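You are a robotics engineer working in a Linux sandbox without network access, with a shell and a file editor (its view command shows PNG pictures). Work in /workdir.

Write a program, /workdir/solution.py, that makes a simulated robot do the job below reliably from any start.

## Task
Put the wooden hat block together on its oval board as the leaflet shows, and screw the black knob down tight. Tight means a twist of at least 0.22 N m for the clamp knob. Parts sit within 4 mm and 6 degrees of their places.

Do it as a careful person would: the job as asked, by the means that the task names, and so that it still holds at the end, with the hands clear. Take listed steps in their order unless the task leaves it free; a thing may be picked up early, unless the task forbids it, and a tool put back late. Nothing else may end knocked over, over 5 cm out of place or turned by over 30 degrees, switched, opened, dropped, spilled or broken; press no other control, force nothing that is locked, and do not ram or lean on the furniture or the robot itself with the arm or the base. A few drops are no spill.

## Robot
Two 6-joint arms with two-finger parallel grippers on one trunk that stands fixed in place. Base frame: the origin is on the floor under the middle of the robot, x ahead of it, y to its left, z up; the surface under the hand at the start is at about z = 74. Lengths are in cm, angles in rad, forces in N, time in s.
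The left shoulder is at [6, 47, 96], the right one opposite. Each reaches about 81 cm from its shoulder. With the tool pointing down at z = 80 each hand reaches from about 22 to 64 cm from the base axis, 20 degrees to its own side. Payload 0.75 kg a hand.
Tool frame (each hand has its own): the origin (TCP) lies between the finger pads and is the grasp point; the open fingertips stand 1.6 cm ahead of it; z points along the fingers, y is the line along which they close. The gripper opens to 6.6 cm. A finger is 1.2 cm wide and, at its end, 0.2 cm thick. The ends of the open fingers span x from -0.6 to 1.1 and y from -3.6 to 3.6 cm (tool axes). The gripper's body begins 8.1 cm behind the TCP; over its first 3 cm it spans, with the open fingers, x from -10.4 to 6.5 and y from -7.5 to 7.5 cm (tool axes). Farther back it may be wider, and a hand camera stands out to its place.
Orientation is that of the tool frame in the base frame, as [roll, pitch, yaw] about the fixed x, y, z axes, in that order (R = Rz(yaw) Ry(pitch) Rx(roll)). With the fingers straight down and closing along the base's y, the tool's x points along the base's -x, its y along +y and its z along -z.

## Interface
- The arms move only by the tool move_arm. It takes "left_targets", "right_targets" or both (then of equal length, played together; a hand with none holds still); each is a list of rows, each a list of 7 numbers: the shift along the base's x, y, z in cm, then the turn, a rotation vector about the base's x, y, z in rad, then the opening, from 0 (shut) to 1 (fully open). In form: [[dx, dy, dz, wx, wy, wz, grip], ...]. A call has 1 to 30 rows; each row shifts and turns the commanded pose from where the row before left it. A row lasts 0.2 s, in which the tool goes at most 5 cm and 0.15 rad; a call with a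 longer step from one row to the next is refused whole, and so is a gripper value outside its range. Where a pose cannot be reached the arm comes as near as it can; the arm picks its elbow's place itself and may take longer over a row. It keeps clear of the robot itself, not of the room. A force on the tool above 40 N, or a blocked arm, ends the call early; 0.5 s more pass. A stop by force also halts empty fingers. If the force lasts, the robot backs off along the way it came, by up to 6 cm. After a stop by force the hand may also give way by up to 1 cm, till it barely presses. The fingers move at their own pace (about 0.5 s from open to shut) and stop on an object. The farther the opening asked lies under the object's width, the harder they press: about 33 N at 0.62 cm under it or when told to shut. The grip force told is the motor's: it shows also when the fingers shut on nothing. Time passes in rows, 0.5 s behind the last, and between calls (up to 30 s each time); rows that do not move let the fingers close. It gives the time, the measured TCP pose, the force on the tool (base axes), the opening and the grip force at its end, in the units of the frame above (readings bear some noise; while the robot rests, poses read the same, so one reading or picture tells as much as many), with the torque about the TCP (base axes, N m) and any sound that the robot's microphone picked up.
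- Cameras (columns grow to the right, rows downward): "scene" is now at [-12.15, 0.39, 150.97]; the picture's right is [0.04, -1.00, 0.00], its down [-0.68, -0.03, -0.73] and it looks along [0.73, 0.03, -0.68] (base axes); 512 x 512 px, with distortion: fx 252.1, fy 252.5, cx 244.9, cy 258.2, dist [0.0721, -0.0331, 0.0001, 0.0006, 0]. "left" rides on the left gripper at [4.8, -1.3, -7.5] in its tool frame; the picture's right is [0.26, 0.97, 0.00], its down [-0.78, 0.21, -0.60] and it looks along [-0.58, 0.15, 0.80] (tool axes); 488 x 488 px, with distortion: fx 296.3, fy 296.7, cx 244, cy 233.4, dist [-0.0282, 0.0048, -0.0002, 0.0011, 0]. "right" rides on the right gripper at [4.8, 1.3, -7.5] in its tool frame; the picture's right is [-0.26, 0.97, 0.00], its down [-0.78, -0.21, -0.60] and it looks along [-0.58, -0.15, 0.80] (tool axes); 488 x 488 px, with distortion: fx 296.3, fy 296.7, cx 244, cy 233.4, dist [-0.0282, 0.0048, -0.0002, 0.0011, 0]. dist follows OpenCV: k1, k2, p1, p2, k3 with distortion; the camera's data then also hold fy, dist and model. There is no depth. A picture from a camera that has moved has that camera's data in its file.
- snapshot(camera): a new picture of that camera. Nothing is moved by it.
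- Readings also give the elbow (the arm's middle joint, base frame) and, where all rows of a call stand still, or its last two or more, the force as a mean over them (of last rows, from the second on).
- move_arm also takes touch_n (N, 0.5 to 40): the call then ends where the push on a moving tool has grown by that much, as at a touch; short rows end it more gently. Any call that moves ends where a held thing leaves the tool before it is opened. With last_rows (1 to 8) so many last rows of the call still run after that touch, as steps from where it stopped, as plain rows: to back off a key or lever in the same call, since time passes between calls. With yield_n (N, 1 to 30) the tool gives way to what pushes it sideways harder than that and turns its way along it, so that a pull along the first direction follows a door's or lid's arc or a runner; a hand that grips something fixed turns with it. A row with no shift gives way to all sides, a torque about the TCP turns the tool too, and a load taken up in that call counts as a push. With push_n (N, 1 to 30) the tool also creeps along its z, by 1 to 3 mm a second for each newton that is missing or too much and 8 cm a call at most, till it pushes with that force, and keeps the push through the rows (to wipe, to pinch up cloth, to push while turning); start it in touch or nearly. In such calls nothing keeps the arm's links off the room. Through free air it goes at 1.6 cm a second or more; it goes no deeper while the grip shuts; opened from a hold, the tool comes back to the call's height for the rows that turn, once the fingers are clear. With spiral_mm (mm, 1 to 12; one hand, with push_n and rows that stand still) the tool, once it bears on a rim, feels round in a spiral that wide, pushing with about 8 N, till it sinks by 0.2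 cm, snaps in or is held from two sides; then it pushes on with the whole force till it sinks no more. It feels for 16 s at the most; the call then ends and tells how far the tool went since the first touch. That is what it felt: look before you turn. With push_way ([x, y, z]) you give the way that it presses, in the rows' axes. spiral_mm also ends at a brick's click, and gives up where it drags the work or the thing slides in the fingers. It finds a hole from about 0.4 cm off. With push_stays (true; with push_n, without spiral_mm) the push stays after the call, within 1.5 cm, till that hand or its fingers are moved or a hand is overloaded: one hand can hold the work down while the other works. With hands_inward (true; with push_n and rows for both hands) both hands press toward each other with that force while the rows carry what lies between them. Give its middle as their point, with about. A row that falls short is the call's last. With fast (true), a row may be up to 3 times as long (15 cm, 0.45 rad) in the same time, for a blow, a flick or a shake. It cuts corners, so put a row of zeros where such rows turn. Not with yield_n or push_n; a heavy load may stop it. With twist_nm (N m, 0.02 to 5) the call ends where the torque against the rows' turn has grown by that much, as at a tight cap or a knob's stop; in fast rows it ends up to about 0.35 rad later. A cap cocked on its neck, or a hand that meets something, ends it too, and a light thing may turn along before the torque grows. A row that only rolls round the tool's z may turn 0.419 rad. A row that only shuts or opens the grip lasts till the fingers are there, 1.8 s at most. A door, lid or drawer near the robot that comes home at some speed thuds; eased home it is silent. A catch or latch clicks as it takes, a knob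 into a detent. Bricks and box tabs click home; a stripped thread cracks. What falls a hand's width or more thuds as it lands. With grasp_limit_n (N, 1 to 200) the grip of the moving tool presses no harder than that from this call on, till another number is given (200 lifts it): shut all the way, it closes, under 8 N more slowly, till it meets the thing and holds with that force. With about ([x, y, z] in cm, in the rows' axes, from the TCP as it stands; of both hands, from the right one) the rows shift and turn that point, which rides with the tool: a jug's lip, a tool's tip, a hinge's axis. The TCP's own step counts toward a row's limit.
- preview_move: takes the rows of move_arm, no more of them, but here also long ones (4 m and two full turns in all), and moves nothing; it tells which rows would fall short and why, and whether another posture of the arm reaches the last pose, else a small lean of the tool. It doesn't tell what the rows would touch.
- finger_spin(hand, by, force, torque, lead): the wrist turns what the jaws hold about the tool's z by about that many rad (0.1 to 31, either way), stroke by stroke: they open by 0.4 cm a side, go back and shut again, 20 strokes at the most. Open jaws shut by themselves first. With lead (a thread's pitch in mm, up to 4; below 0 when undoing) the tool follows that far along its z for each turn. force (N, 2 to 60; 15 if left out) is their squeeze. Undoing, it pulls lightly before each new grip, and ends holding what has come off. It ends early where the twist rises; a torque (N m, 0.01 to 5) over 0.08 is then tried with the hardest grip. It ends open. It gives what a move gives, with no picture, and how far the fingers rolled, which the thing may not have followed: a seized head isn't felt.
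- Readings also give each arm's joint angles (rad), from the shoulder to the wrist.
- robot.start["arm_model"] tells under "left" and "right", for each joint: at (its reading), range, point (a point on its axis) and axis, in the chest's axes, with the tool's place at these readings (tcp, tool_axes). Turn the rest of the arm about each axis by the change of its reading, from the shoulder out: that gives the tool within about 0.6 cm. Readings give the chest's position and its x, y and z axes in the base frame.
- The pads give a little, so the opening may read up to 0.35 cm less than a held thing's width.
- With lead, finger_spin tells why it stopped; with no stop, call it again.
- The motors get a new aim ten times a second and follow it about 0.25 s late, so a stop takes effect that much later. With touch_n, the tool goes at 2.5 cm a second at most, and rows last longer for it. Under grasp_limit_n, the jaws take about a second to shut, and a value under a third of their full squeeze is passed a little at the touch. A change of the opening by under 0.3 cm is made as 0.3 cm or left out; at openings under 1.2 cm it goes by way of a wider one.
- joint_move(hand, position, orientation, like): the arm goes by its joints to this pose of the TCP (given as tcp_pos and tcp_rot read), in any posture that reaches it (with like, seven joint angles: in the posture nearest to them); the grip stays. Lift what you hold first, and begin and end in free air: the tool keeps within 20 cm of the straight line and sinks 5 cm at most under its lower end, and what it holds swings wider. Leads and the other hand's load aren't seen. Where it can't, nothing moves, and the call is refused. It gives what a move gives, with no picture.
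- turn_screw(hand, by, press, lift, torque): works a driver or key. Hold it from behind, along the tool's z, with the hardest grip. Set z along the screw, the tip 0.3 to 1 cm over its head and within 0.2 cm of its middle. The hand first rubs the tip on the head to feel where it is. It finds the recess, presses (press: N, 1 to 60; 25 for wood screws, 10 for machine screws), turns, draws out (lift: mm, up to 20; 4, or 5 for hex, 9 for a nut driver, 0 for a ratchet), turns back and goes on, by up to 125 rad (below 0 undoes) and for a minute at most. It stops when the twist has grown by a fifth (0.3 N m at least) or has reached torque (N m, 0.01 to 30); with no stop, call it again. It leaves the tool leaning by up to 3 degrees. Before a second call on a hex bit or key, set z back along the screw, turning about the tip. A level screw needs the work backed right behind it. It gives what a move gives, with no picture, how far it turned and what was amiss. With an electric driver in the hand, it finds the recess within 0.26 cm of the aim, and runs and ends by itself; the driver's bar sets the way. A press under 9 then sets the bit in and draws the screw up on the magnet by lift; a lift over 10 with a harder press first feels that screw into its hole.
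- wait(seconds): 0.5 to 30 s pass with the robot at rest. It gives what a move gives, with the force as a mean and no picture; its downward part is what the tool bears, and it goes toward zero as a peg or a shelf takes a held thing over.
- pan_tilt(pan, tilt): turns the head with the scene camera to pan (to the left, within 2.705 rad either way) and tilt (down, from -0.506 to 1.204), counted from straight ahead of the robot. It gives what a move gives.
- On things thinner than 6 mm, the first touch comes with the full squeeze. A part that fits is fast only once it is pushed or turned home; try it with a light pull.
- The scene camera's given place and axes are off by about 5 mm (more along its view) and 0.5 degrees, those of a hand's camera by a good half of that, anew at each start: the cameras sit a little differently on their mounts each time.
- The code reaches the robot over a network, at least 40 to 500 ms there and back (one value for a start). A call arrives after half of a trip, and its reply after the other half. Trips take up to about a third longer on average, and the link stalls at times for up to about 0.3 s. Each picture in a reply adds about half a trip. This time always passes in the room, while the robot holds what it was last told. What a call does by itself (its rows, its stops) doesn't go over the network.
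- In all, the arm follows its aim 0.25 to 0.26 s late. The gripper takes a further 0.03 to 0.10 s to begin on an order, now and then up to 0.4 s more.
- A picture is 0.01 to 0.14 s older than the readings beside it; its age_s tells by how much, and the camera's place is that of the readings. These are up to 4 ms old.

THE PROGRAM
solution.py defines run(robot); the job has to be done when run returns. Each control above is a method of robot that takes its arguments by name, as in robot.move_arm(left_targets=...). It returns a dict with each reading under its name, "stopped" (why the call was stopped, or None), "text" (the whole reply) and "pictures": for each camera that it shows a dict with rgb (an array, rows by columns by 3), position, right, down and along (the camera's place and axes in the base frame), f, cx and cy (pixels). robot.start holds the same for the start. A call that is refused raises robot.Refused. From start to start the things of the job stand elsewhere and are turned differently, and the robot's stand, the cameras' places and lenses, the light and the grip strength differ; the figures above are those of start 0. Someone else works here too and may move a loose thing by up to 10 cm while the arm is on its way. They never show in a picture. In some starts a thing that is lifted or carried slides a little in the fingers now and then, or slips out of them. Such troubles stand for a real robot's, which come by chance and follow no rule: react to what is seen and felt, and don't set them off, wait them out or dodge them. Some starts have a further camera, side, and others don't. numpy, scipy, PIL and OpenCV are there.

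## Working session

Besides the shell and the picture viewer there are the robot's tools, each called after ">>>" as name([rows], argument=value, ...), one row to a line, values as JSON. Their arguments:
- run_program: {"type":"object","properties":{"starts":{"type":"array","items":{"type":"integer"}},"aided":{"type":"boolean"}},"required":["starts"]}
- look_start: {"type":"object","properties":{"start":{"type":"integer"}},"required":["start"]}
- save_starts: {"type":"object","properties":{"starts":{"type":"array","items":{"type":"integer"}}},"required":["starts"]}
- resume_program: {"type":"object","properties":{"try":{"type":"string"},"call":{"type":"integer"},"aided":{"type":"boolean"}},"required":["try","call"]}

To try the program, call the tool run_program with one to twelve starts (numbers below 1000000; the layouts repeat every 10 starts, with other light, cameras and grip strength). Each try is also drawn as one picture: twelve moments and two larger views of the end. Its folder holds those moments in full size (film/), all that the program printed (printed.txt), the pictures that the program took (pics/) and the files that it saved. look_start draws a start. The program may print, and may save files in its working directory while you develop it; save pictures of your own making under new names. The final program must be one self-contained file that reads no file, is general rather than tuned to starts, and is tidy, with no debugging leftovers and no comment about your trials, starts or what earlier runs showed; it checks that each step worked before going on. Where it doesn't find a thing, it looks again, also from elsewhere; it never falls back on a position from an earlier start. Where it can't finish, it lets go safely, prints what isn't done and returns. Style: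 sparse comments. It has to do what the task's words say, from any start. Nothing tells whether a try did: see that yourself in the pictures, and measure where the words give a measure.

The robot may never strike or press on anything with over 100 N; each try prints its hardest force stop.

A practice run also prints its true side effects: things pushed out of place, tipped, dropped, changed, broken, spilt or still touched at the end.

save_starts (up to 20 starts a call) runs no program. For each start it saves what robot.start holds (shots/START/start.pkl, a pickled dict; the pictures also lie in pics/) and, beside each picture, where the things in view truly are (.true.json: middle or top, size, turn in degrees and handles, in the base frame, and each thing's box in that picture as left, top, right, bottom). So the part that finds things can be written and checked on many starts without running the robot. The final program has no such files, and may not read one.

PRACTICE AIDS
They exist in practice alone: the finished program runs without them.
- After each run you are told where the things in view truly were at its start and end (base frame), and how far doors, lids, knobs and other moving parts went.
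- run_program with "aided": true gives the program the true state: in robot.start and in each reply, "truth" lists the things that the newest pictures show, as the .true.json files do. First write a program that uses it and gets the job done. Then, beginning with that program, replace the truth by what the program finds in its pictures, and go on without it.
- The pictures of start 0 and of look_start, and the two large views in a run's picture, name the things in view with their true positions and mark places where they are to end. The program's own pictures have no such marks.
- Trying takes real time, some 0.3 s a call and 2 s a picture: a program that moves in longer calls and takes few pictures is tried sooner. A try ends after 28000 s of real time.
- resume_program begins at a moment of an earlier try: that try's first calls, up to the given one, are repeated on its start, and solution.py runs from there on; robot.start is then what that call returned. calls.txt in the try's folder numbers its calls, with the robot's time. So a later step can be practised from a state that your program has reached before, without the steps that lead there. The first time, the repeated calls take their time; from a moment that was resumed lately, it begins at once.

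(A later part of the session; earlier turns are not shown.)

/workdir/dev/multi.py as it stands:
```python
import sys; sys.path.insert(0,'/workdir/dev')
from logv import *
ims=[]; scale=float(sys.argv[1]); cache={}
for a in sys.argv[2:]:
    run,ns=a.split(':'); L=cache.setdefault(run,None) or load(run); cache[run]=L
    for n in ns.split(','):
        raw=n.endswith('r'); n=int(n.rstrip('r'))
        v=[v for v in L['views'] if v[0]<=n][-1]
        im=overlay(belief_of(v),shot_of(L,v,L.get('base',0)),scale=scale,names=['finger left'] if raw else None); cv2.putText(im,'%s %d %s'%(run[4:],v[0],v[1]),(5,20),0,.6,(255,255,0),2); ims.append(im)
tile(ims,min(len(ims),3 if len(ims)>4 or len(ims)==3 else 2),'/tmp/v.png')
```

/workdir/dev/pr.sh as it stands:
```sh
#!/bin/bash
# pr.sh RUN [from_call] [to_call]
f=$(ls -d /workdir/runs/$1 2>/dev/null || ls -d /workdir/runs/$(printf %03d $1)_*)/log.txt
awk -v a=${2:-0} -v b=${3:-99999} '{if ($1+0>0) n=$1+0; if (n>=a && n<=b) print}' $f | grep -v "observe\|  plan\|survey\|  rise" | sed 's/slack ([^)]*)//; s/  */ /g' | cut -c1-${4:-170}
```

```bash
cd /workdir; dev/pr.sh 029_start7 296 345 200; python dev/multi.py 1.3 029_start7:312,314,317,343
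```

```text
 296 632.7 held end 1 w 5.07 in hand (0.03 0.00 0.06 | -0.1 0.4 0.1) 5 miss (-0.97 -0.04 10.93 | 0.2 1.1 -0.2)
 300 643.8 settle 4 (0.05 -0.15 -0.03 | -0.1 -0.0 -0.1) lag [ 6. -23. -10. 1. -6. 4.]
 301 643.8 held end 1 w 5.06 in hand (0.03 -0.01 0.05 | 0.1 0.3 -0.1) 6 miss (-0.29 -0.20 10.20 | 0.1 0.1 -0.5)
 302 647.4 settle 1 (0.01 0.07 -0.04 | 0.1 -0.0 0.0) lag [ 6. -23. -10. 1. -6. 4.]
 303 647.4 held end 1 w 5.06 in hand (0.03 -0.01 0.03 | 0.1 0.3 0.1) 6 miss (-0.36 -0.02 10.22 | 0.2 0.2 -0.5)
 304 650.2 glide (-0.05 0.02 0.22 | 0.2 -0.2 0.2) F [-0.9, -0.9, 0.6]
 305 650.2 held end 1 w 5.06 in hand (0.04 0.03 0.02 | -0.3 0.5 0.0) 6 miss (-0.39 -0.04 8.18 | 0.6 -0.3 -0.7)
 306 652.4 glide (-0.17 0.07 -0.02 | -0.0 -0.0 0.1) F [-4.7, -2.2, -0.3]
 307 654.1 glide (-0.01 0.19 0.18 | 0.1 -0.3 0.1) F [2.2, 1.7, 2.0]
 308 655.7 glide (0.03 0.16 0.23 | 0.1 -0.3 0.1) F [1.3, 1.2, 1.5]
 309 655.7 held end 1 w 5.06 in hand (-0.02 0.02 -0.02 | -0.1 -0.2 -0.1) 6 miss (-0.28 0.03 2.25 | -0.3 -0.3 -0.4)
 310 657.6 grip 6.60 -> 6.56 0.1
 311 659.8 glide (-0.09 -0.05 -0.23 | -0.5 0.3 0.5) F [0.7, 0.9, -2.1]
 312 659.8 GAUGE end 1 False (-0.28 0.03 0.00 | 0.0 -0.0 -0.4) T(-0.61 -0.19 0.00 | tilt 0 yaw -1) end1:0.62/119
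 314 666.5 GAUGE end 1 True (-0.55 -0.18 -0.00 | -0.0 -0.0 -0.5) T(-0.61 -0.19 0.00 | tilt 0 yaw -1) board:0.91/68 long2:1.00/44 long1:0.96/50 short1:0.98/59 side1:0.96/91 side2:1.00/76 end1:0.80/68
 317 676.0 GAUGE end 1 False (-0.57 -0.18 -0.00 | -0.0 -0.0 -0.7) T(-0.61 -0.19 0.00 | tilt 0 yaw -1) end1:0.22/37
 317 676.0 AUDIT ('end 1',) {'end 1'} long2(0.10 -0.05 -0.03 | -0.0 -0.0 0.3) long1(0.02 -0.06 0.02 | -0.0 -0.0 0.5) short2(-0.03 -0.01 0.02 | 0.0 -0.0 0.1) short1(0.02 0.04 -0.00 | -0.0 -0.0 0.1) sid
 317 676.0 CHECKPOINT () real 756
 321 688.1 inspect end 2 (54.4 16.7 74.0 -124)
 323 693.8 settle 1 (-0.02 -0.06 0.27 | -0.2 -0.2 -0.2) lag [ 1. -29. 1. 5. -0. -2.]
 324 693.8 PICK end 2 0 3.83 left at [-0. 0. 6.3] lean -30 (54.4 16.7 74.0 -125) 
 325 696.3 glide (0.03 -0.02 0.30 | 0.1 -0.4 0.0) F [0.7, -1.3, 2.7]
 326 697.8 grip 0.00 -> 5.06 33.4
 327 699.4 glide (-0.24 0.23 -0.32 | 0.5 0.4 0.1) F [0.7, 0.0, -5.5]
 328 699.4 held end 2 w 5.06 in hand (-0.05 -0.04 0.00 | -0.3 -0.1 -0.8) 2 miss 
 330 704.0 held end 2 w 5.06 in hand (0.00 -0.01 0.00 | 0.3 0.1 0.3) 3 miss (-0.17 -0.08 10.98 | -0.5 0.1 -1.0)
 332 711.0 settle 2 (-0.01 -0.01 -0.16 | 0.2 0.3 0.1) lag [ 1. -27. -5. -2. 4. -2.]
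 333 711.0 held end 2 w 5.06 in hand (0.01 -0.00 -0.00 | 0.0 0.0 0.1) 4 miss (-0.16 -0.09 10.11 | -0.2 -0.4 -0.5)
 334 714.0 glide (0.02 0.05 0.07 | 0.1 0.1 -0.1) F [0.8, -1.3, 1.2]
 335 714.0 held end 2 w 5.06 in hand (-0.03 0.01 0.01 | -0.1 -0.2 -0.0) 4 miss (-0.22 -0.09 8.07 | 0.1 -0.1 -0.4)
 336 716.2 glide (0.10 0.02 0.13 | -0.1 0.1 0.2) F [0.8, -1.1, 1.5]
 337 718.1 glide (0.13 0.05 0.14 | -0.2 0.1 0.4) F [1.0, -0.9, 1.9]
 338 719.9 glide (-0.02 -0.07 0.07 | 0.1 0.1 0.0) F [-0.7, -0.6, 2.8]
 339 722.0 glide (0.20 0.07 -0.30 | 0.2 -0.0 0.2) F [10.0, -10.6, -4.6]
 340 722.0 held end 2 w 5.06 in hand (-0.04 -0.02 0.02 | 0.1 -0.4 -0.1) 2 miss (0.15 -0.17 0.91 | 0.2 -0.2 -0.4)
 341 723.8 grip 6.05 -> 6.06 0.2
 342 725.9 glide (-0.19 0.09 -0.37 | 0.1 0.5 -0.1) F [1.5, -1.3, -4.6]
 343 725.9 GAUGE end 2 True (-0.03 -0.13 -0.01 | -0.0 -0.0 -0.0) T(-0.01 -0.26 0.00 | tilt 0 yaw 0) board:0.93/23 long1:1.00/12 short1:1.00/44 side1:0.99/49 side2:0.99/61 end2:0.96/76
 343 725.9 CHECKPOINT () real 826
 345 731.3 TROUBLE ('no crown end piece is within reach',) ['<module>', 'run', 'run', 'work', 'advance', 'step', 'choose'] []
 345 731.3 CHECKPOINT () real 832
```

View /tmp/v.png

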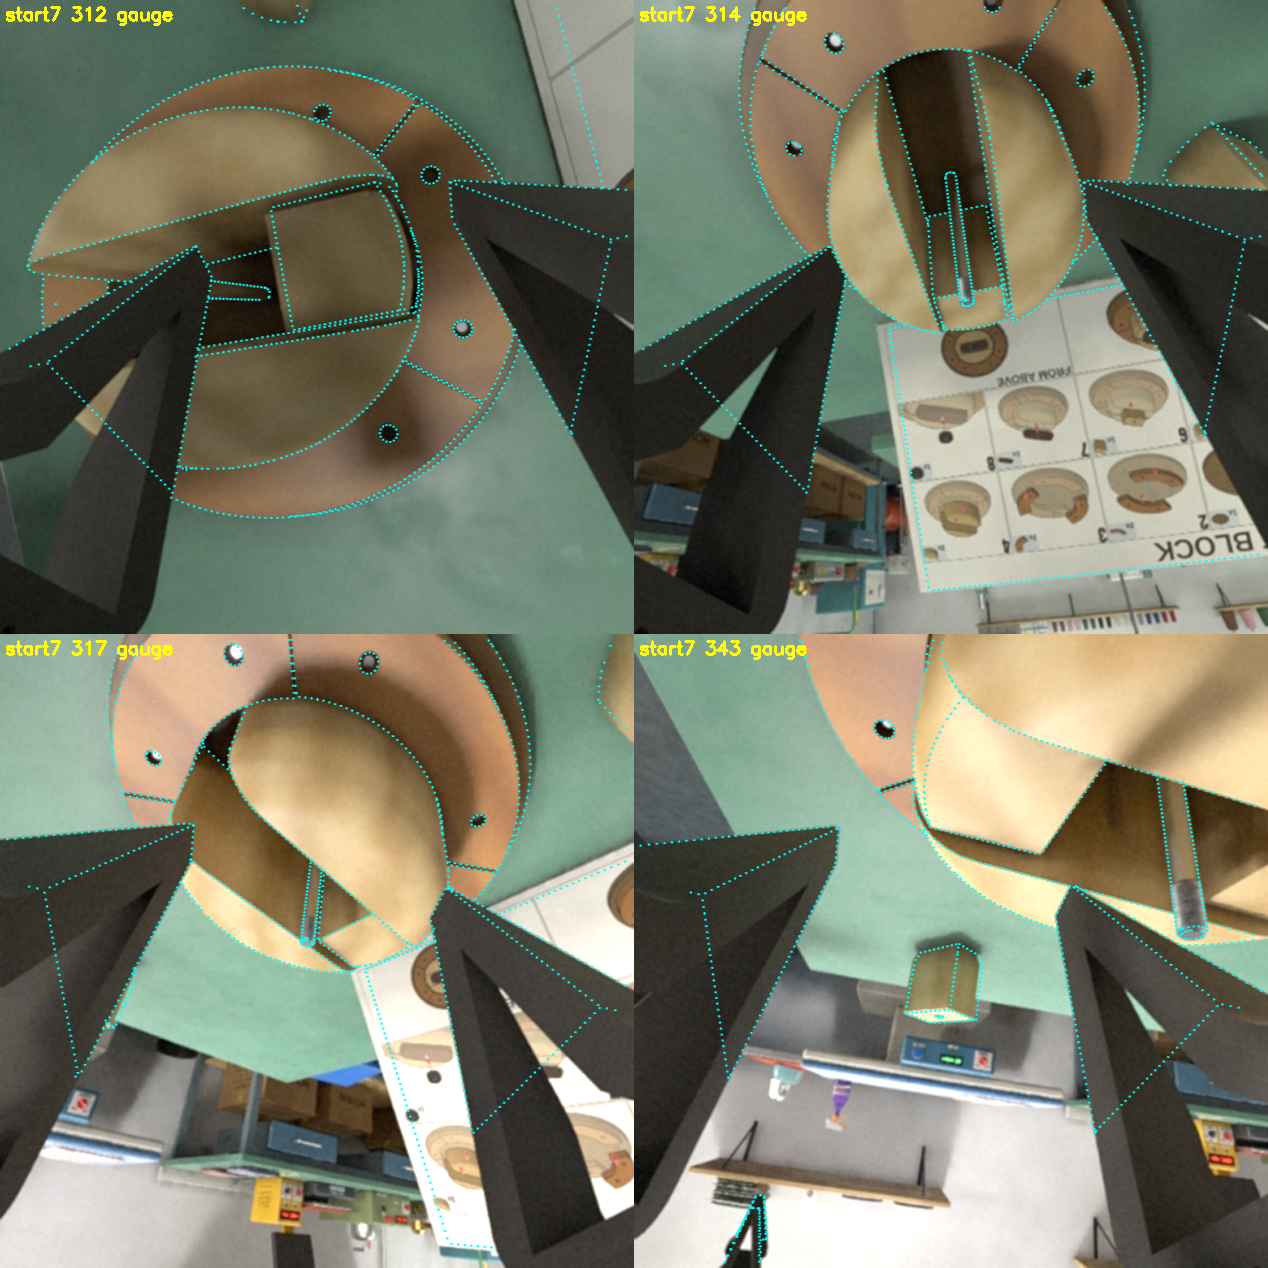

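```bash
cd /workdir; grep -E "GAUGE (side|end|centre)" runs/029_start6/log.txt | cut -c1-125; dev/pr.sh 029_start6 308 340 150 | grep -v settle
```

```text
 178  430.5 GAUGE side 1 True (0.17 0.06 0.02 | -0.0 0.0 0.1) T(0.29 -0.05 0.00 | tilt 0 yaw 0) board:0.52/24 long1:0.81/30 l
 207  493.4 GAUGE side 2 True (0.10 -0.14 -0.01 | 0.0 0.0 0.6) T(0.09 -0.05 0.00 | tilt 0 yaw 1) board:0.94/67 long1:0.88/103
 246  574.2 GAUGE end 2 True (-0.58 0.35 -0.00 | 0.0 0.0 1.6) T(-0.53 0.20 0.00 | tilt 0 yaw 2) board:0.85/19 long1:1.00/9 sh
 248  577.1 GAUGE end 2 False (-0.60 0.36 0.00 | 0.0 0.0 1.6) T(-0.53 0.20 0.00 | tilt 0 yaw 2) end2:0.18/31
 251  587.4 GAUGE end 2 True (-0.62 0.23 -0.00 | 0.0 -0.0 1.7) T(-0.53 0.20 0.00 | tilt 0 yaw 2) board:0.93/60 long1:0.92/35 
 287  665.1 GAUGE end 1 True (0.16 -0.07 0.01 | -0.0 -0.0 0.4) T(0.17 0.02 0.00 | tilt 0 yaw 0) board:0.82/39 long1:1.00/25 l
 558 1239.2 GAUGE centre 1 True (-0.03 -0.01 0.00 | -0.0 -0.0 0.4) T(0.00 0.00 0.00 | tilt 0 yaw 0) board:0.87/12 long1:1.00/
 311 710.0 held centre 1 w 4.76 in hand (0.00 -0.01 0.02 | 0.0 0.1 0.0) 4 miss (0.05 -0.54 12.67 | -0.6 -0.9 0.7)
 317 723.2 held centre 1 w 4.76 in hand (0.00 0.00 0.00 | -0.0 0.0 -0.0) 4 miss (-0.05 -0.08 13.15 | 0.3 0.4 0.4)
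 318 726.6 glide (0.02 -0.02 0.14 | -0.1 -0.2 0.1) F [1.4, 0.3, 1.6]
 319 726.6 held centre 1 w 4.76 in hand (-0.03 0.00 -0.03 | -0.0 -0.3 -0.0) 6 miss (0.10 -0.07 10.56 | 0.1 -0.6 0.6)
 320 729.3 glide (0.05 -0.05 -0.03 | 0.0 0.2 0.0) F [3.4, 3.0, 1.3]
 321 731.1 glide (0.10 0.29 1.58 | 1.4 0.0 -0.3) F [0.2, -1.1, 13.4]
 323 734.7 glide (-0.07 -0.25 -0.96 | -1.1 1.0 -0.3) F [1.9, 1.5, -6.2]
 324 736.2 glide (0.08 0.02 0.30 | -0.1 -0.1 0.1) F [-1.3, -1.0, -6.4]
 325 736.2 held centre 1 w 4.76 in hand (-0.07 0.01 -0.07 | -0.0 -0.8 -0.1) 5 miss (-0.37 0.09 13.41 | -0.0 0.6 0.4)
 329 747.3 held centre 1 w 4.76 in hand (-0.01 0.00 -0.01 | 0.0 -0.1 -0.0) 4 miss (0.03 -0.04 12.73 | 0.2 -0.1 0.6)
 330 750.8 glide (-0.07 0.40 1.20 | 1.4 0.1 0.0) F [5.0, 4.8, 11.7]
 331 750.8 held centre 1 w 4.76 in hand (-0.26 -0.01 -0.25 | 0.1 -2.7 0.1) 6 miss (-0.20 -0.23 11.72 | -0.2 -1.4 0.6)
 332 753.1 glide (-0.17 -0.16 -0.46 | -0.6 0.6 0.1) F [0.1, 0.6, -4.9]
 333 753.1 held centre 1 w 4.76 in hand (-0.03 0.01 -0.04 | -0.0 -0.4 -0.0) 5 miss (0.12 -0.58 12.69 | -0.9 -2.4 0.9)
 337 764.6 held centre 1 w 4.76 in hand (-0.00 0.01 -0.01 | -0.0 -0.1 -0.0) 6 miss (0.11 -0.13 13.03 | 0.1 -0.0 0.6)
 338 768.0 glide (-0.01 0.11 0.25 | 0.1 -0.3 0.2) F [2.2, 2.0, 2.0]
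 339 768.0 held centre 1 w 4.76 in hand (-0.00 0.00 -0.01 | -0.0 -0.0 -0.0) 6 miss (0.04 -0.07 10.68 | 0.2 -0.0 0.7)
 340 770.7 glide (0.00 0.13 0.37 | 0.1 -0.4 0.4) F [1.2, -0.1, 1.6]
```

```bash
cd /workdir; for s in 1 2 4 5; do echo == $s; grep -E "GAUGE (side|end|centre|bar|knob)" runs/029_start$s/log.txt | cut -c1-112; done
```

```text
== 1
 205  469.8 GAUGE side 2 True (0.22 -0.15 0.01 | -0.0 0.0 0.4) T(0.20 -0.05 0.00 | tilt 0 yaw 1) board:0.92/28 l
 240  548.9 GAUGE side 1 True (0.10 -0.11 -0.03 | 0.0 0.0 0.6) T(0.10 -0.05 0.00 | tilt 0 yaw 1) board:0.78/22 l
 297  682.8 GAUGE end 2 True (0.08 -0.06 -0.00 | 0.0 -0.0 1.2) T(0.07 -0.10 0.00 | tilt 0 yaw 1) board:1.00/32 l
 330  753.1 GAUGE end 1 True (0.14 0.15 0.00 | 0.0 -0.0 0.4) T(0.17 0.10 0.00 | tilt 0 yaw 1) board:0.89/27 long
 359  820.5 GAUGE centre 1 True (0.08 0.05 -0.01 | 0.0 -0.0 1.2) T(0.10 0.00 0.00 | tilt 0 yaw 1) board:0.83/11 
 385  882.7 GAUGE bar 1 True (0.08 -0.04 0.03 | -0.0 0.0 0.2) T(0.10 0.00 0.00 | tilt 0 yaw 0) board:0.75/12 lon
 426  973.1 GAUGE knob 1 True (-0.01 0.01 0.81 | 0.0 -0.0 0.2) T(0.00 0.00 0.70 | tilt 0 yaw -82) knob1:0.90/114
== 2
 283  565.9 GAUGE side 1 True (-0.14 -0.15 -0.01 | 0.0 -0.0 -1.3) T(-0.18 -0.15 0.00 | tilt 0 yaw -1) board:0.96
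 341  676.1 GAUGE side 2 True (-0.09 -0.13 -0.01 | 0.0 0.0 -0.3) T(-0.07 -0.05 0.00 | tilt 0 yaw 0) board:0.97/6
 415  823.2 GAUGE end 2 True (0.07 -0.23 -0.00 | -0.0 -0.0 -0.5) T(0.07 -0.25 0.00 | tilt 0 yaw 0) board:0.98/45
 444  876.6 GAUGE end 1 True (0.12 -0.08 0.01 | 0.0 -0.0 -2.1) T(0.08 -0.05 0.00 | tilt 0 yaw -2) board:0.99/45 
 481  943.7 GAUGE centre 1 True (-0.16 0.12 0.59 | -0.1 -0.1 -1.0) T(0.00 0.00 0.00 | tilt 0 yaw -1) centre1:0.7
 483  949.4 GAUGE centre 1 True (-0.00 0.03 0.73 | 0.1 0.1 -0.9) T(0.00 0.00 0.00 | tilt 0 yaw -1) centre1:0.28/
 486  957.9 GAUGE centre 1 True (-0.09 0.04 -0.00 | -0.0 0.0 -1.0) T(0.00 0.00 0.00 | tilt 0 yaw -1) board:0.98/
 514 1009.5 GAUGE bar 1 True (0.08 -0.05 0.02 | -0.0 0.0 -1.3) T(0.10 -0.01 0.00 | tilt 0 yaw -1) board:0.87/13 
 560 1094.1 GAUGE knob 1 True (0.11 0.01 0.62 | -0.0 0.0 -0.3) T(0.00 0.00 0.70 | tilt 0 yaw 76) knob1:0.92/121
== 4
 198  390.1 GAUGE side 1 True (-0.01 -0.14 -0.01 | 0.0 0.0 0.5) T(0.00 -0.05 0.00 | tilt 0 yaw 1) board:0.90/26 
 227  441.6 GAUGE side 2 True (0.08 -0.16 -0.00 | 0.0 -0.0 0.0) T(0.10 -0.15 0.00 | tilt 0 yaw 0) board:0.93/57 
 259  503.6 GAUGE end 1 True (0.09 0.12 -0.00 | 0.0 -0.0 0.9) T(0.07 0.10 0.00 | tilt 0 yaw 1) board:0.93/43 lon
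 306  595.4 GAUGE end 2 True (0.01 0.14 0.00 | -0.0 0.0 0.6) T(-0.03 0.20 0.00 | tilt 0 yaw 1) board:0.96/55 lon
== 5
 267  555.5 GAUGE side 2 True (-0.11 -0.08 -0.01 | 0.0 0.0 0.0) T(-0.08 -0.05 0.00 | tilt 0 yaw 1) board:0.84/25
 298  613.0 GAUGE side 1 True (0.03 -0.17 -0.01 | 0.0 0.0 -0.1) T(0.01 -0.15 0.00 | tilt 0 yaw 0) board:0.90/72 
 324  662.0 GAUGE end 1 True (-0.15 0.28 0.00 | 0.0 -0.0 0.1) T(-0.12 0.28 0.00 | tilt 0 yaw 1) board:0.92/25 lo
 367  734.4 GAUGE end 2 True (0.12 0.05 0.01 | 0.0 -0.0 0.2) T(0.08 0.07 0.00 | tilt 0 yaw 1) board:0.96/51 long
 425  850.5 GAUGE centre 1 True (-0.03 -0.08 -0.00 | -0.0 -0.0 -0.6) T(-0.00 -0.10 0.00 | tilt 0 yaw 0) board:0.
 465  926.1 GAUGE bar 1 True (0.03 0.04 0.04 | -0.0 0.0 0.1) T(0.00 0.10 0.00 | tilt 0 yaw 1) board:0.83/12 long
 492  981.7 GAUGE knob 1 True (-0.01 0.03 0.82 | 0.1 -0.2 0.5) T(0.00 0.00 0.70 | tilt 0 yaw 83) knob1:0.94/118
```

```bash
cd /workdir; dev/pr.sh 029_start6 228 252 150 | grep -v settle; dev/pr.sh 029_start6 540 558 150 | grep -v settle;  grep "KNOB\|TURN\|STROKE" runs/029_start1/log.txt | cut -c1-150 | awk 'NR<6 || NR>38'
```

```text
 229 539.6 held end 2 w 5.08 in hand (0.01 -0.01 -0.01 | 0.1 0.0 -0.1) 3 miss (0.45 -0.08 11.90 | 0.5 -1.2 0.6)
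 233 550.8 held end 2 w 5.08 in hand (-0.00 0.01 -0.00 | -0.0 -0.0 0.0) 4 miss (-0.10 0.20 10.79 | 0.6 -0.4 0.4)
 235 555.0 held end 2 w 5.08 in hand (0.00 -0.00 0.00 | -0.0 0.0 -0.0) 4 miss (-0.33 -0.03 10.12 | -0.4 0.4 0.6)
 237 559.1 held end 2 w 5.08 in hand (0.00 -0.00 0.00 | 0.0 0.0 0.0) 4 miss (-0.21 0.06 10.27 | -0.2 -0.2 0.5)
 238 562.5 glide (0.07 0.10 -0.02 | 0.2 0.1 0.3) F [1.0, -2.3, 2.0]
 239 562.5 held end 2 w 5.08 in hand (-0.02 -0.00 0.01 | 0.0 -0.1 0.0) 4 miss (-0.44 0.22 7.96 | 0.2 0.2 0.8)
 240 565.3 glide (0.03 0.06 0.08 | 0.1 0.0 0.1) F [1.0, -2.0, 1.6]
 241 567.4 glide (-0.03 0.03 -0.29 | 0.2 0.3 -0.1) F [-0.2, -1.7, 1.1]
 242 569.5 glide (0.12 -0.02 -0.08 | 0.2 0.0 0.3) F [0.4, -1.5, 1.1]
 243 569.5 held end 2 w 5.08 in hand (-0.03 0.00 0.02 | -0.1 -0.1 -0.2) 2 miss (-0.31 0.25 1.59 | 0.1 0.5 1.0)
 244 571.9 grip 6.60 -> 6.58 0.0
 245 574.2 glide (-0.04 0.24 -0.54 | 0.9 0.5 0.6) F [0.7, -0.5, -3.9]
 246 574.2 GAUGE end 2 True (-0.58 0.35 -0.00 | 0.0 0.0 1.6) T(-0.53 0.20 0.00 | tilt 0 yaw 2) board:0.85/19 long1:1.00/9 short2:1.00/44 side1:0.91/66
 248 577.1 GAUGE end 2 False (-0.60 0.36 0.00 | 0.0 0.0 1.6) T(-0.53 0.20 0.00 | tilt 0 yaw 2) end2:0.18/31
 251 587.4 GAUGE end 2 True (-0.62 0.23 -0.00 | 0.0 -0.0 1.7) T(-0.53 0.20 0.00 | tilt 0 yaw 2) board:0.93/60 long1:0.92/35 long2:0.88/56 short1:1.00/
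 251 587.4 AUDIT ('end 2',) {'end 2'} long1(-0.00 -0.05 -0.00 | -0.0 -0.0 0.1) long2(0.02 0.01 0.00 | -0.0 0.0 -0.7) short1(0.03 -0.04 -0.01 | -0.0 -0
 251 587.4 CHECKPOINT () real 649
 540 1204.7 glide (0.16 0.01 1.80 | -1.1 -0.3 0.5) F [-4.9, 4.7, 21.2]
 541 1207.4 glide (-0.07 0.30 -0.37 | 0.7 0.6 0.3) F [-0.1, 0.3, -5.6]
 542 1207.4 held centre 1 w 4.78 in hand (0.09 0.01 -0.02 | -0.2 0.7 0.5) 5 miss (0.10 -0.04 12.88 | 0.5 0.9 1.0)
 546 1218.6 held centre 1 w 4.78 in hand (0.03 -0.00 -0.00 | 0.0 0.2 -0.0) 6 miss (0.12 0.10 12.83 | -0.2 -0.0 0.4)
 548 1222.8 held centre 1 w 4.78 in hand (0.01 -0.01 -0.00 | 0.1 0.0 0.0) 6 miss (0.08 0.08 12.80 | -0.3 0.0 0.4)
 549 1226.2 glide (0.01 0.07 0.11 | -0.2 -0.3 -0.0) F [2.0, -3.0, 1.8]
 550 1226.2 held centre 1 w 4.78 in hand (0.02 -0.01 0.02 | 0.1 0.2 0.2) 6 miss (0.09 0.05 10.68 | -0.4 0.3 0.5)
 551 1228.8 glide (0.06 0.05 0.13 | -0.4 -0.2 -0.2) F [2.0, -2.2, 2.2]
 552 1230.7 glide (0.09 -0.03 0.15 | -0.1 -0.2 -0.1) F [0.9, -1.3, 1.4]
 553 1232.6 glide (0.07 -0.04 0.01 | -0.2 -0.3 -0.3) F [1.5, -1.9, 0.8]
 554 1234.4 glide (0.07 -0.05 0.19 | -0.3 -0.3 -0.1) F [2.3, -2.3, 2.0]
 555 1234.4 held centre 1 w 4.78 in hand (-0.01 0.01 0.03 | -0.1 -0.0 0.2) 6 miss (0.04 0.02 2.73 | -0.4 0.3 0.4)
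 556 1236.9 grip 6.30 -> 6.29 0.1
 557 1239.2 glide (-0.04 0.28 -0.35 | 0.5 0.4 0.4) F [0.8, -0.5, -4.1]
 558 1239.2 GAUGE centre 1 True (-0.03 -0.01 0.00 | -0.0 -0.0 0.4) T(0.00 0.00 0.00 | tilt 0 yaw 0) board:0.87/12 long1:1.00/36 long2:1.00/59 short1:1
 558 1239.2 CHECKPOINT () real 1650
 428  978.7 STROKE left 16 lean 18
 430  985.5 KNOB est 0.79 [(86.9, 8.0)] [(84.2, -90.0)] (-0.02 0.02 0.79 | 0.1 0.7 0.2)
 439 1004.8 TURN 16 [-0.01 -0.08 -0.01 -0.06 -0.01] w 3.51 20.9 (0.01 -0.07 0.22 | 0.3 -0.2 -1.0)
 443 1012.7 KNOB est 0.76 [(86.9, -110.0)] [(84.2, -90.0)] (-0.03 0.02 0.76 | 0.1 1.0 0.2)
 451 1027.8 TURN 16 [-0.02 -0.02 -0.08 -0.12 -0.  ] w 3.45 21.0 (-0.00 -0.06 0.30 | 0.5 0.0 -1.0)
 659 1436.4 TURN 13 [-0.02  0.04  0.27  0.2 ] w 3.45 20.8 (-0.08 0.26 -0.09 | 0.9 0.5 1.0)
 663 1443.1 KNOB est 0.05 [(86.2, -5.0)] [(84.2, -89.0)] (-0.04 0.04 0.05 | 0.1 1.8 0.1)
 672 1462.1 TURN 16 [0.17 0.15 0.11 0.15 0.15] w 3.48 20.7 (-0.04 -0.13 0.49 | 0.6 0.0 0.4)
 676 1470.2 KNOB est 0.05 [(86.2, -10.0)] [(84.2, -89.0)] (-0.04 0.04 0.05 | 0.1 1.8 0.1)
 681 1481.0 TURN 7 [0.21 0.2 ] w 3.45 20.9 (0.12 -0.09 -0.14 | -0.1 0.7 1.2)
 685 1486.5 KNOB est 0.05 [(86.2, -11.0)] [(84.2, -89.0)] (-0.04 0.04 0.05 | 0.1 1.8 0.1)
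 689 1495.8 TURN 4 [0.31] w 3.45 21.2 (0.75 -0.12 0.40 | -1.0 -0.1 2.3)
 693 1500.7 KNOB est 0.05 [(86.2, -11.0)] [(84.2, -89.0)] (-0.04 0.04 0.05 | 0.1 1.8 0.1)
 698 1511.4 TURN 7 [0.27 0.19] w 3.45 20.8 (0.13 -0.14 -0.15 | 0.2 0.8 1.3)
 702 1516.9 KNOB est 0.06 [(86.2, -11.0)] [(84.2, -89.0)] (-0.04 0.04 0.06 | 0.1 1.8 0.1)
 707 1529.6 TURN 4 [0.32] w 3.51 20.5 (-0.54 0.12 -0.21 | 0.1 0.7 2.1)
 711 1534.5 KNOB est 0.05 [(86.2, -12.0)] [(84.2, -89.0)] (-0.04 0.04 0.05 | 0.1 1.8 0.2)
 716 1545.3 TURN 7 [0.24 0.25] w 3.48 21.1 (-0.14 0.08 -0.07 | -0.1 0.3 1.5)
 720 1550.8 KNOB est 0.05 [(86.2, -12.0)] [(84.2, -89.0)] (-0.04 0.04 0.05 | 0.1 1.8 0.1)
 725 1561.5 TURN 7 [0.22 0.25] w 3.48 20.6 (-0.01 -0.03 0.67 | -0.9 -0.1 1.3)
 729 1567.0 KNOB est 0.06 [(86.2, -13.0)] [(84.2, -89.0)] (-0.04 0.04 0.06 | 0.1 1.8 0.2)
 735 1581.5 TURN 7 [0.25 0.23] w 3.48 21.2 (0.32 -0.26 0.50 | -0.6 0.3 1.4)
 739 1587.0 KNOB est 0.05 [(86.2, -13.0)] [(84.2, -89.0)] (-0.04 0.04 0.05 | 0.1 1.8 0.2)
 744 1599.7 TURN 4 [0.35] w 3.48 21.1 (0.70 -0.10 0.55 | -1.1 -0.5 2.7)
 748 1604.6 KNOB est 0.06 [(86.2, -13.0)] [(84.2, -89.0)] (-0.04 0.05 0.06 | 0.1 1.8 0.2)
```

```bash
cd /workdir; for s in 1 2 5 6; do echo == $s; grep "STROKE" runs/029_start$s/log.txt; grep "KNOB\|TURN" runs/029_start$s/log.txt | sed -E 's/^ *[0-9]+ +[0-9.]+ //; s/KNOB est ([0-9.]+) \[\(([0-9.]+), (-?[0-9.]+)\)\].*/h\1 \2 a\3/; s/TURN ([0-9]+) (\[.*\]) w [0-9.]+ ([0-9.]+) .*/T\1 \2/; s/0\./\./g; s/  */ /g' | tail -26 | paste -sd'|' ; done
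```

```text
== 1
 428  978.7 STROKE left 16 lean 18
T16 [ .01 -.07 -.03 . -.01]|h.16 86.3 a-63.0|T16 [ .01 .04 .05 -. .04]|h.12 86.3 a179.0|T16 [ .06 -.04 .07 -.03 -.04]|h.08 86.2 a61.0|T13 [-.02 .04 .27 .2 ]|h.05 86.2 a-5.0|T16 [.17 .15 .11 .15 .15]|h.05 86.2 a-1.0|T7 [.21 .2 ]|h.05 86.2 a-11.0|T4 [.31]|h.05 86.2 a-11.0|T7 [.27 .19]|h.06 86.2 a-11.0|T4 [.32]|h.05 86.2 a-12.0|T7 [.24 .25]|h.05 86.2 a-12.0|T7 [.22 .25]|h.06 86.2 a-13.0|T7 [.25 .23]|h.05 86.2 a-13.0|T4 [.35]|h.06 86.2 a-13.0
== 2
 563 1104.3 STROKE left 41 lean 0
h.77 86.9 a-101.0|T43 [.08 .03 .03 .02 .04 .03 .03 .03 .08 .04 .09 .06 .03 .06]|h.71 86.8 a-49.0|T43 [.04 .07 .04 .05 .04 .06 .07 .05 .05 .05 .04 .05 .05 .03]|h.62 86.7 a2.0|T43 [.08 .01 .04 .02 .04 .11 .1 .08 .07 .04 .03 .06 .02 .06]|h.52 86.6 a55.0|T43 [.03 .01 .04 .03 .02 .01 .07 .04 .04 .04 .01 .08 .02 .04]|h.40 86.5 a107.0|T43 [-. -. .06 .05 .11 .07 .05 .09 .03 .04 .07 .08 .04 .07]|h.30 86.4 a157.0|T43 [.01 .03 .05 .02 .07 .07 .04 .06 .07 .05 .07 .08 .06 .03]|h.19 86.3 a-15.0|T43 [.02 .05 .04 .02 .06 .05 .06 .07 .06 .03 .06 .06 .09 .11]|h.08 86.2 a-95.0|T4 [.4]|h.05 86.2 a-113.0|T4 [.47]|h.06 86.2 a-115.0|T4 [.46]|h.05 86.2 a-116.0
== 5
 494  986.6 STROKE left 19 lean 12
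T19 [ .01 .02 .05 -.01 -.04 -.02]|h.48 86.6 a-83.0|T19 [ .1 .02 . -.06 -.01 .05]|h.45 86.6 a137.0|T19 [ .06 .08 . -.04 -.03 .05]|h.40 86.5 a-3.0|T19 [ .04 .01 .03 -.01 .05 -.04]|h.34 86.5 a-144.0|T19 [ .07 .02 .01 -.02 -.01 -.04]|h.29 86.4 a76.0|T19 [ .06 -.05 -.03 -.07 -.1 -.06]|h.25 86.4 a-65.0|T19 [ .08 . -.08 -.04 .04 .01]|h.21 86.3 a153.0|T19 [ .1 -.04 -.06 -.04 -.01 .04]|h.18 86.3 a13.0|T19 [ . .05 -.07 -.05 -.04 -.03]|h.14 86.2 a-127.0|T13 [.07 .03 .03 .39]|h.11 86.2 a147.0|T4 [.64]|h.11 86.2 a136.0|T4 [.64]|h.11 86.2 a136.0|T4 [.63]|h.11 86.2 a135.0
== 6
 619 1381.5 STROKE left 41 lean 0
h.83 86.9 a7.0|T43 [ .06 .02 .04 -.01 .06 .03 .05 .05 .1 .07 .03 . .06 .05]|h.75 86.8 a6.0|T43 [.05 .07 .07 .05 .03 .08 .05 .04 .06 .06 .06 .04 .04 .07]|h.64 86.7 a111.0|T43 [.02 .06 .08 .03 .03 .05 .04 .02 .07 .06 .04 .03 .09 .05]|h.55 86.6 a161.0|T43 [.05 .04 .04 .05 .04 .05 .04 .04 .03 .05 .05 .05 .05 .01]|h.44 86.5 a-147.0|T43 [.03 .08 .07 .05 .1 .04 .03 .04 .01 .02 .04 .05 .03 .07]|h.33 86.4 a-93.0|T43 [.03 .08 .04 .06 .04 .07 .04 .04 .03 .04 .02 .05 .03 .05]|h.23 86.3 a-43.0|T43 [ .07 .02 .02 .02 -. .01 .02 .08 .06 .03 .06 .08 .12 .18]|h.13 86.2 a9.0|T4 [.48]|h.10 86.2 a-7.0|T4 [.4]|h.10 86.2 a-14.0|T4 [.38]|h.10 86.2 a-14.0
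```

```bash
cd /workdir; grep -h NOTE runs/029_start*/log.txt | cut -c13-150 | sort | uniq -c | sort -rn | head -8; sed -n '/^ 39[0-9]/p;/^ 40[0-3]/p' runs/029_start1/log.txt | cut -c1-170 | grep -v "rise\|glide"; dev/pr.sh 029_start2 178 192 170; python dev/multi.py 1.3 029_start1:395,398
```

```text
      1 NOTE move_arm stopped in row 8 (right hand): the held thing left the tool; the commanded pose is now the measured  []
      1 NOTE move_arm stopped in row 5 (right hand): the held thing left the tool; the commanded pose is now the measured  []
      1 NOTE move_arm stopped in row 5 (left hand): the held thing left the tool; the commanded pose is now the measured o []
      1 NOTE move_arm stopped in row 30 (right hand): the held thing left the tool; the commanded pose is now the measured []
 391  898.7   observe scene board:0.92/116 long1:1.00/15 long2:0.79/89 short1:0.85/57 short2:0.84/46 side2:0.86/34 side1:0.88/41 end2:0.86/14 end1:0.85/19 bar1:0.95/44 
 391  898.7 survey leaflet(80.6 0.0 74.0 -88) hat(80.6 43.5 74.0 0) board(45.6 -0.1 74.2 90) knob1(50.3 35.5 74.0 1) 
 393  904.2   inspect knob 1 (50.6 35.8 74.0 -0)
 395  910.0   settle 1 (0.46 0.10 0.17 | 0.1 -0.5 0.0) lag [ -7. -17. -14.  -1.  11.  -9.]
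 396  910.0   observe left  knob1:0.02/124 AMISS {'knob 1'}
 398  912.8 TROUBLE ('the clamp knob is not where it was',) ['run', 'run', 'work', 'advance', 'step', 'approach', 'inspect'] []
 398  912.8 CHECKPOINT () real 1063
 400  916.9   observe scene board:0.93/116 long1:0.98/16 long2:0.79/89 short1:0.83/56 short2:0.86/46 side2:0.86/34 side1:0.89/41 end2:0.87/14 end1:0.86/19 bar1:0.95/44 
 400  916.9 survey leaflet(80.6 0.0 74.0 -88) hat(80.6 43.5 74.0 0) board(45.6 -0.1 74.2 90) knob1(51.4 44.9 74.0 0) 
 402  922.3   observe left  board:0.98/47 long1:1.00/18 long2:0.92/51 short1:0.95/86 side2:1.00/38 side1:0.95/67 end2:0.99/14 bar1:0.97/78 
 402  922.3   observe left  board:0.98/46 long1:1.00/18 long2:0.92/51 short1:0.95/87 side2:1.00/38 side1:0.95/67 end2:1.00/12 bar1:0.97/78 
 402  922.3 AUDIT (None,) set() long1(0.07 -0.08 -0.02 | 0.0 -0.0 0.1) long2(0.04 -0.06 -0.02 | -0.0 0.0 0.1) short1(0.08 0.01 0.01 | 0.0 0.0 0.0) short2(0.06 0.08 0.01 |
 402  922.3 CHECKPOINT () real 1074
 179 367.6 settle 1 (-0.05 0.01 -0.16 | -0.1 -0.1 0.0) lag [ 2. -27. 1. -4. 2. 3.]
 180 367.6 held short 2 w 4.61 in hand (0.01 0.00 -0.01 | -0.1 0.1 -0.0) 1 miss (-0.03 -0.09 3.11 | 0.1 0.1 0.1)
 181 370.3 glide (0.11 0.29 0.91 | 0.6 -0.4 -0.3) F [-1.0, -0.6, 11.3]
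 182 370.3 held short 2 w 4.61 in hand (-0.10 -0.01 -0.03 | 0.3 -2.9 -0.3) 1 miss (-0.18 -0.49 1.91 | -3.5 0.5 0.1)
 183 372.2 glide (-0.09 -0.01 -0.55 | -0.6 0.3 0.0) F [6.2, 14.5, -3.6]
 184 372.2 held short 2 w 4.61 in hand (-0.00 -0.01 -0.01 | 0.2 -0.1 -0.0) 1 miss (-0.14 -0.54 3.18 | -3.2 0.5 0.1)
 185 375.5 settle 1 (0.00 0.04 -0.15 | -0.2 -0.3 0.0) lag [ 2. -27. 1. -4. 2. 3.]
 186 375.5 held short 2 w 4.61 in hand (0.01 0.00 -0.01 | -0.0 0.0 -0.0) 1 miss (-0.07 -0.10 3.12 | 0.2 0.3 0.1)
 187 378.5 glide (0.03 0.23 0.88 | 0.2 -0.4 -0.3) F [-3.4, -9.6, 12.5]
 188 378.5 held short 2 w 4.61 in hand (-0.11 -0.01 -0.02 | 0.3 -3.2 -0.0) 1 miss (-0.15 -0.40 1.90 | -3.5 0.6 -0.3)
 189 380.6 glide (-0.16 -0.20 -1.02 | -1.2 0.5 -0.1) F [2.7, 4.3, -5.0]
 190 381.8 glide (-0.03 0.11 0.29 | 0.2 -0.0 0.1) F [8.2, 16.8, -2.4]
 191 381.8 held short 2 w 4.61 in hand (0.00 -0.01 -0.01 | 0.2 -0.0 0.0) 1 miss (-0.14 -0.47 4.00 | -3.9 1.0 -0.1)
 191 381.8 TROUBLE ('the right arm does not reach',) ['work', 'advance', 'step', 'insert', 'enter', 'line_up', 'settle'] [('short 2', '(31.4 6.4 79.8 -176)', 4.61)]
 192 383.4 glide (-0.04 -0.03 0.05 | -0.3 0.2 0.0) F [-0.4, -1.4, -5.8]
```

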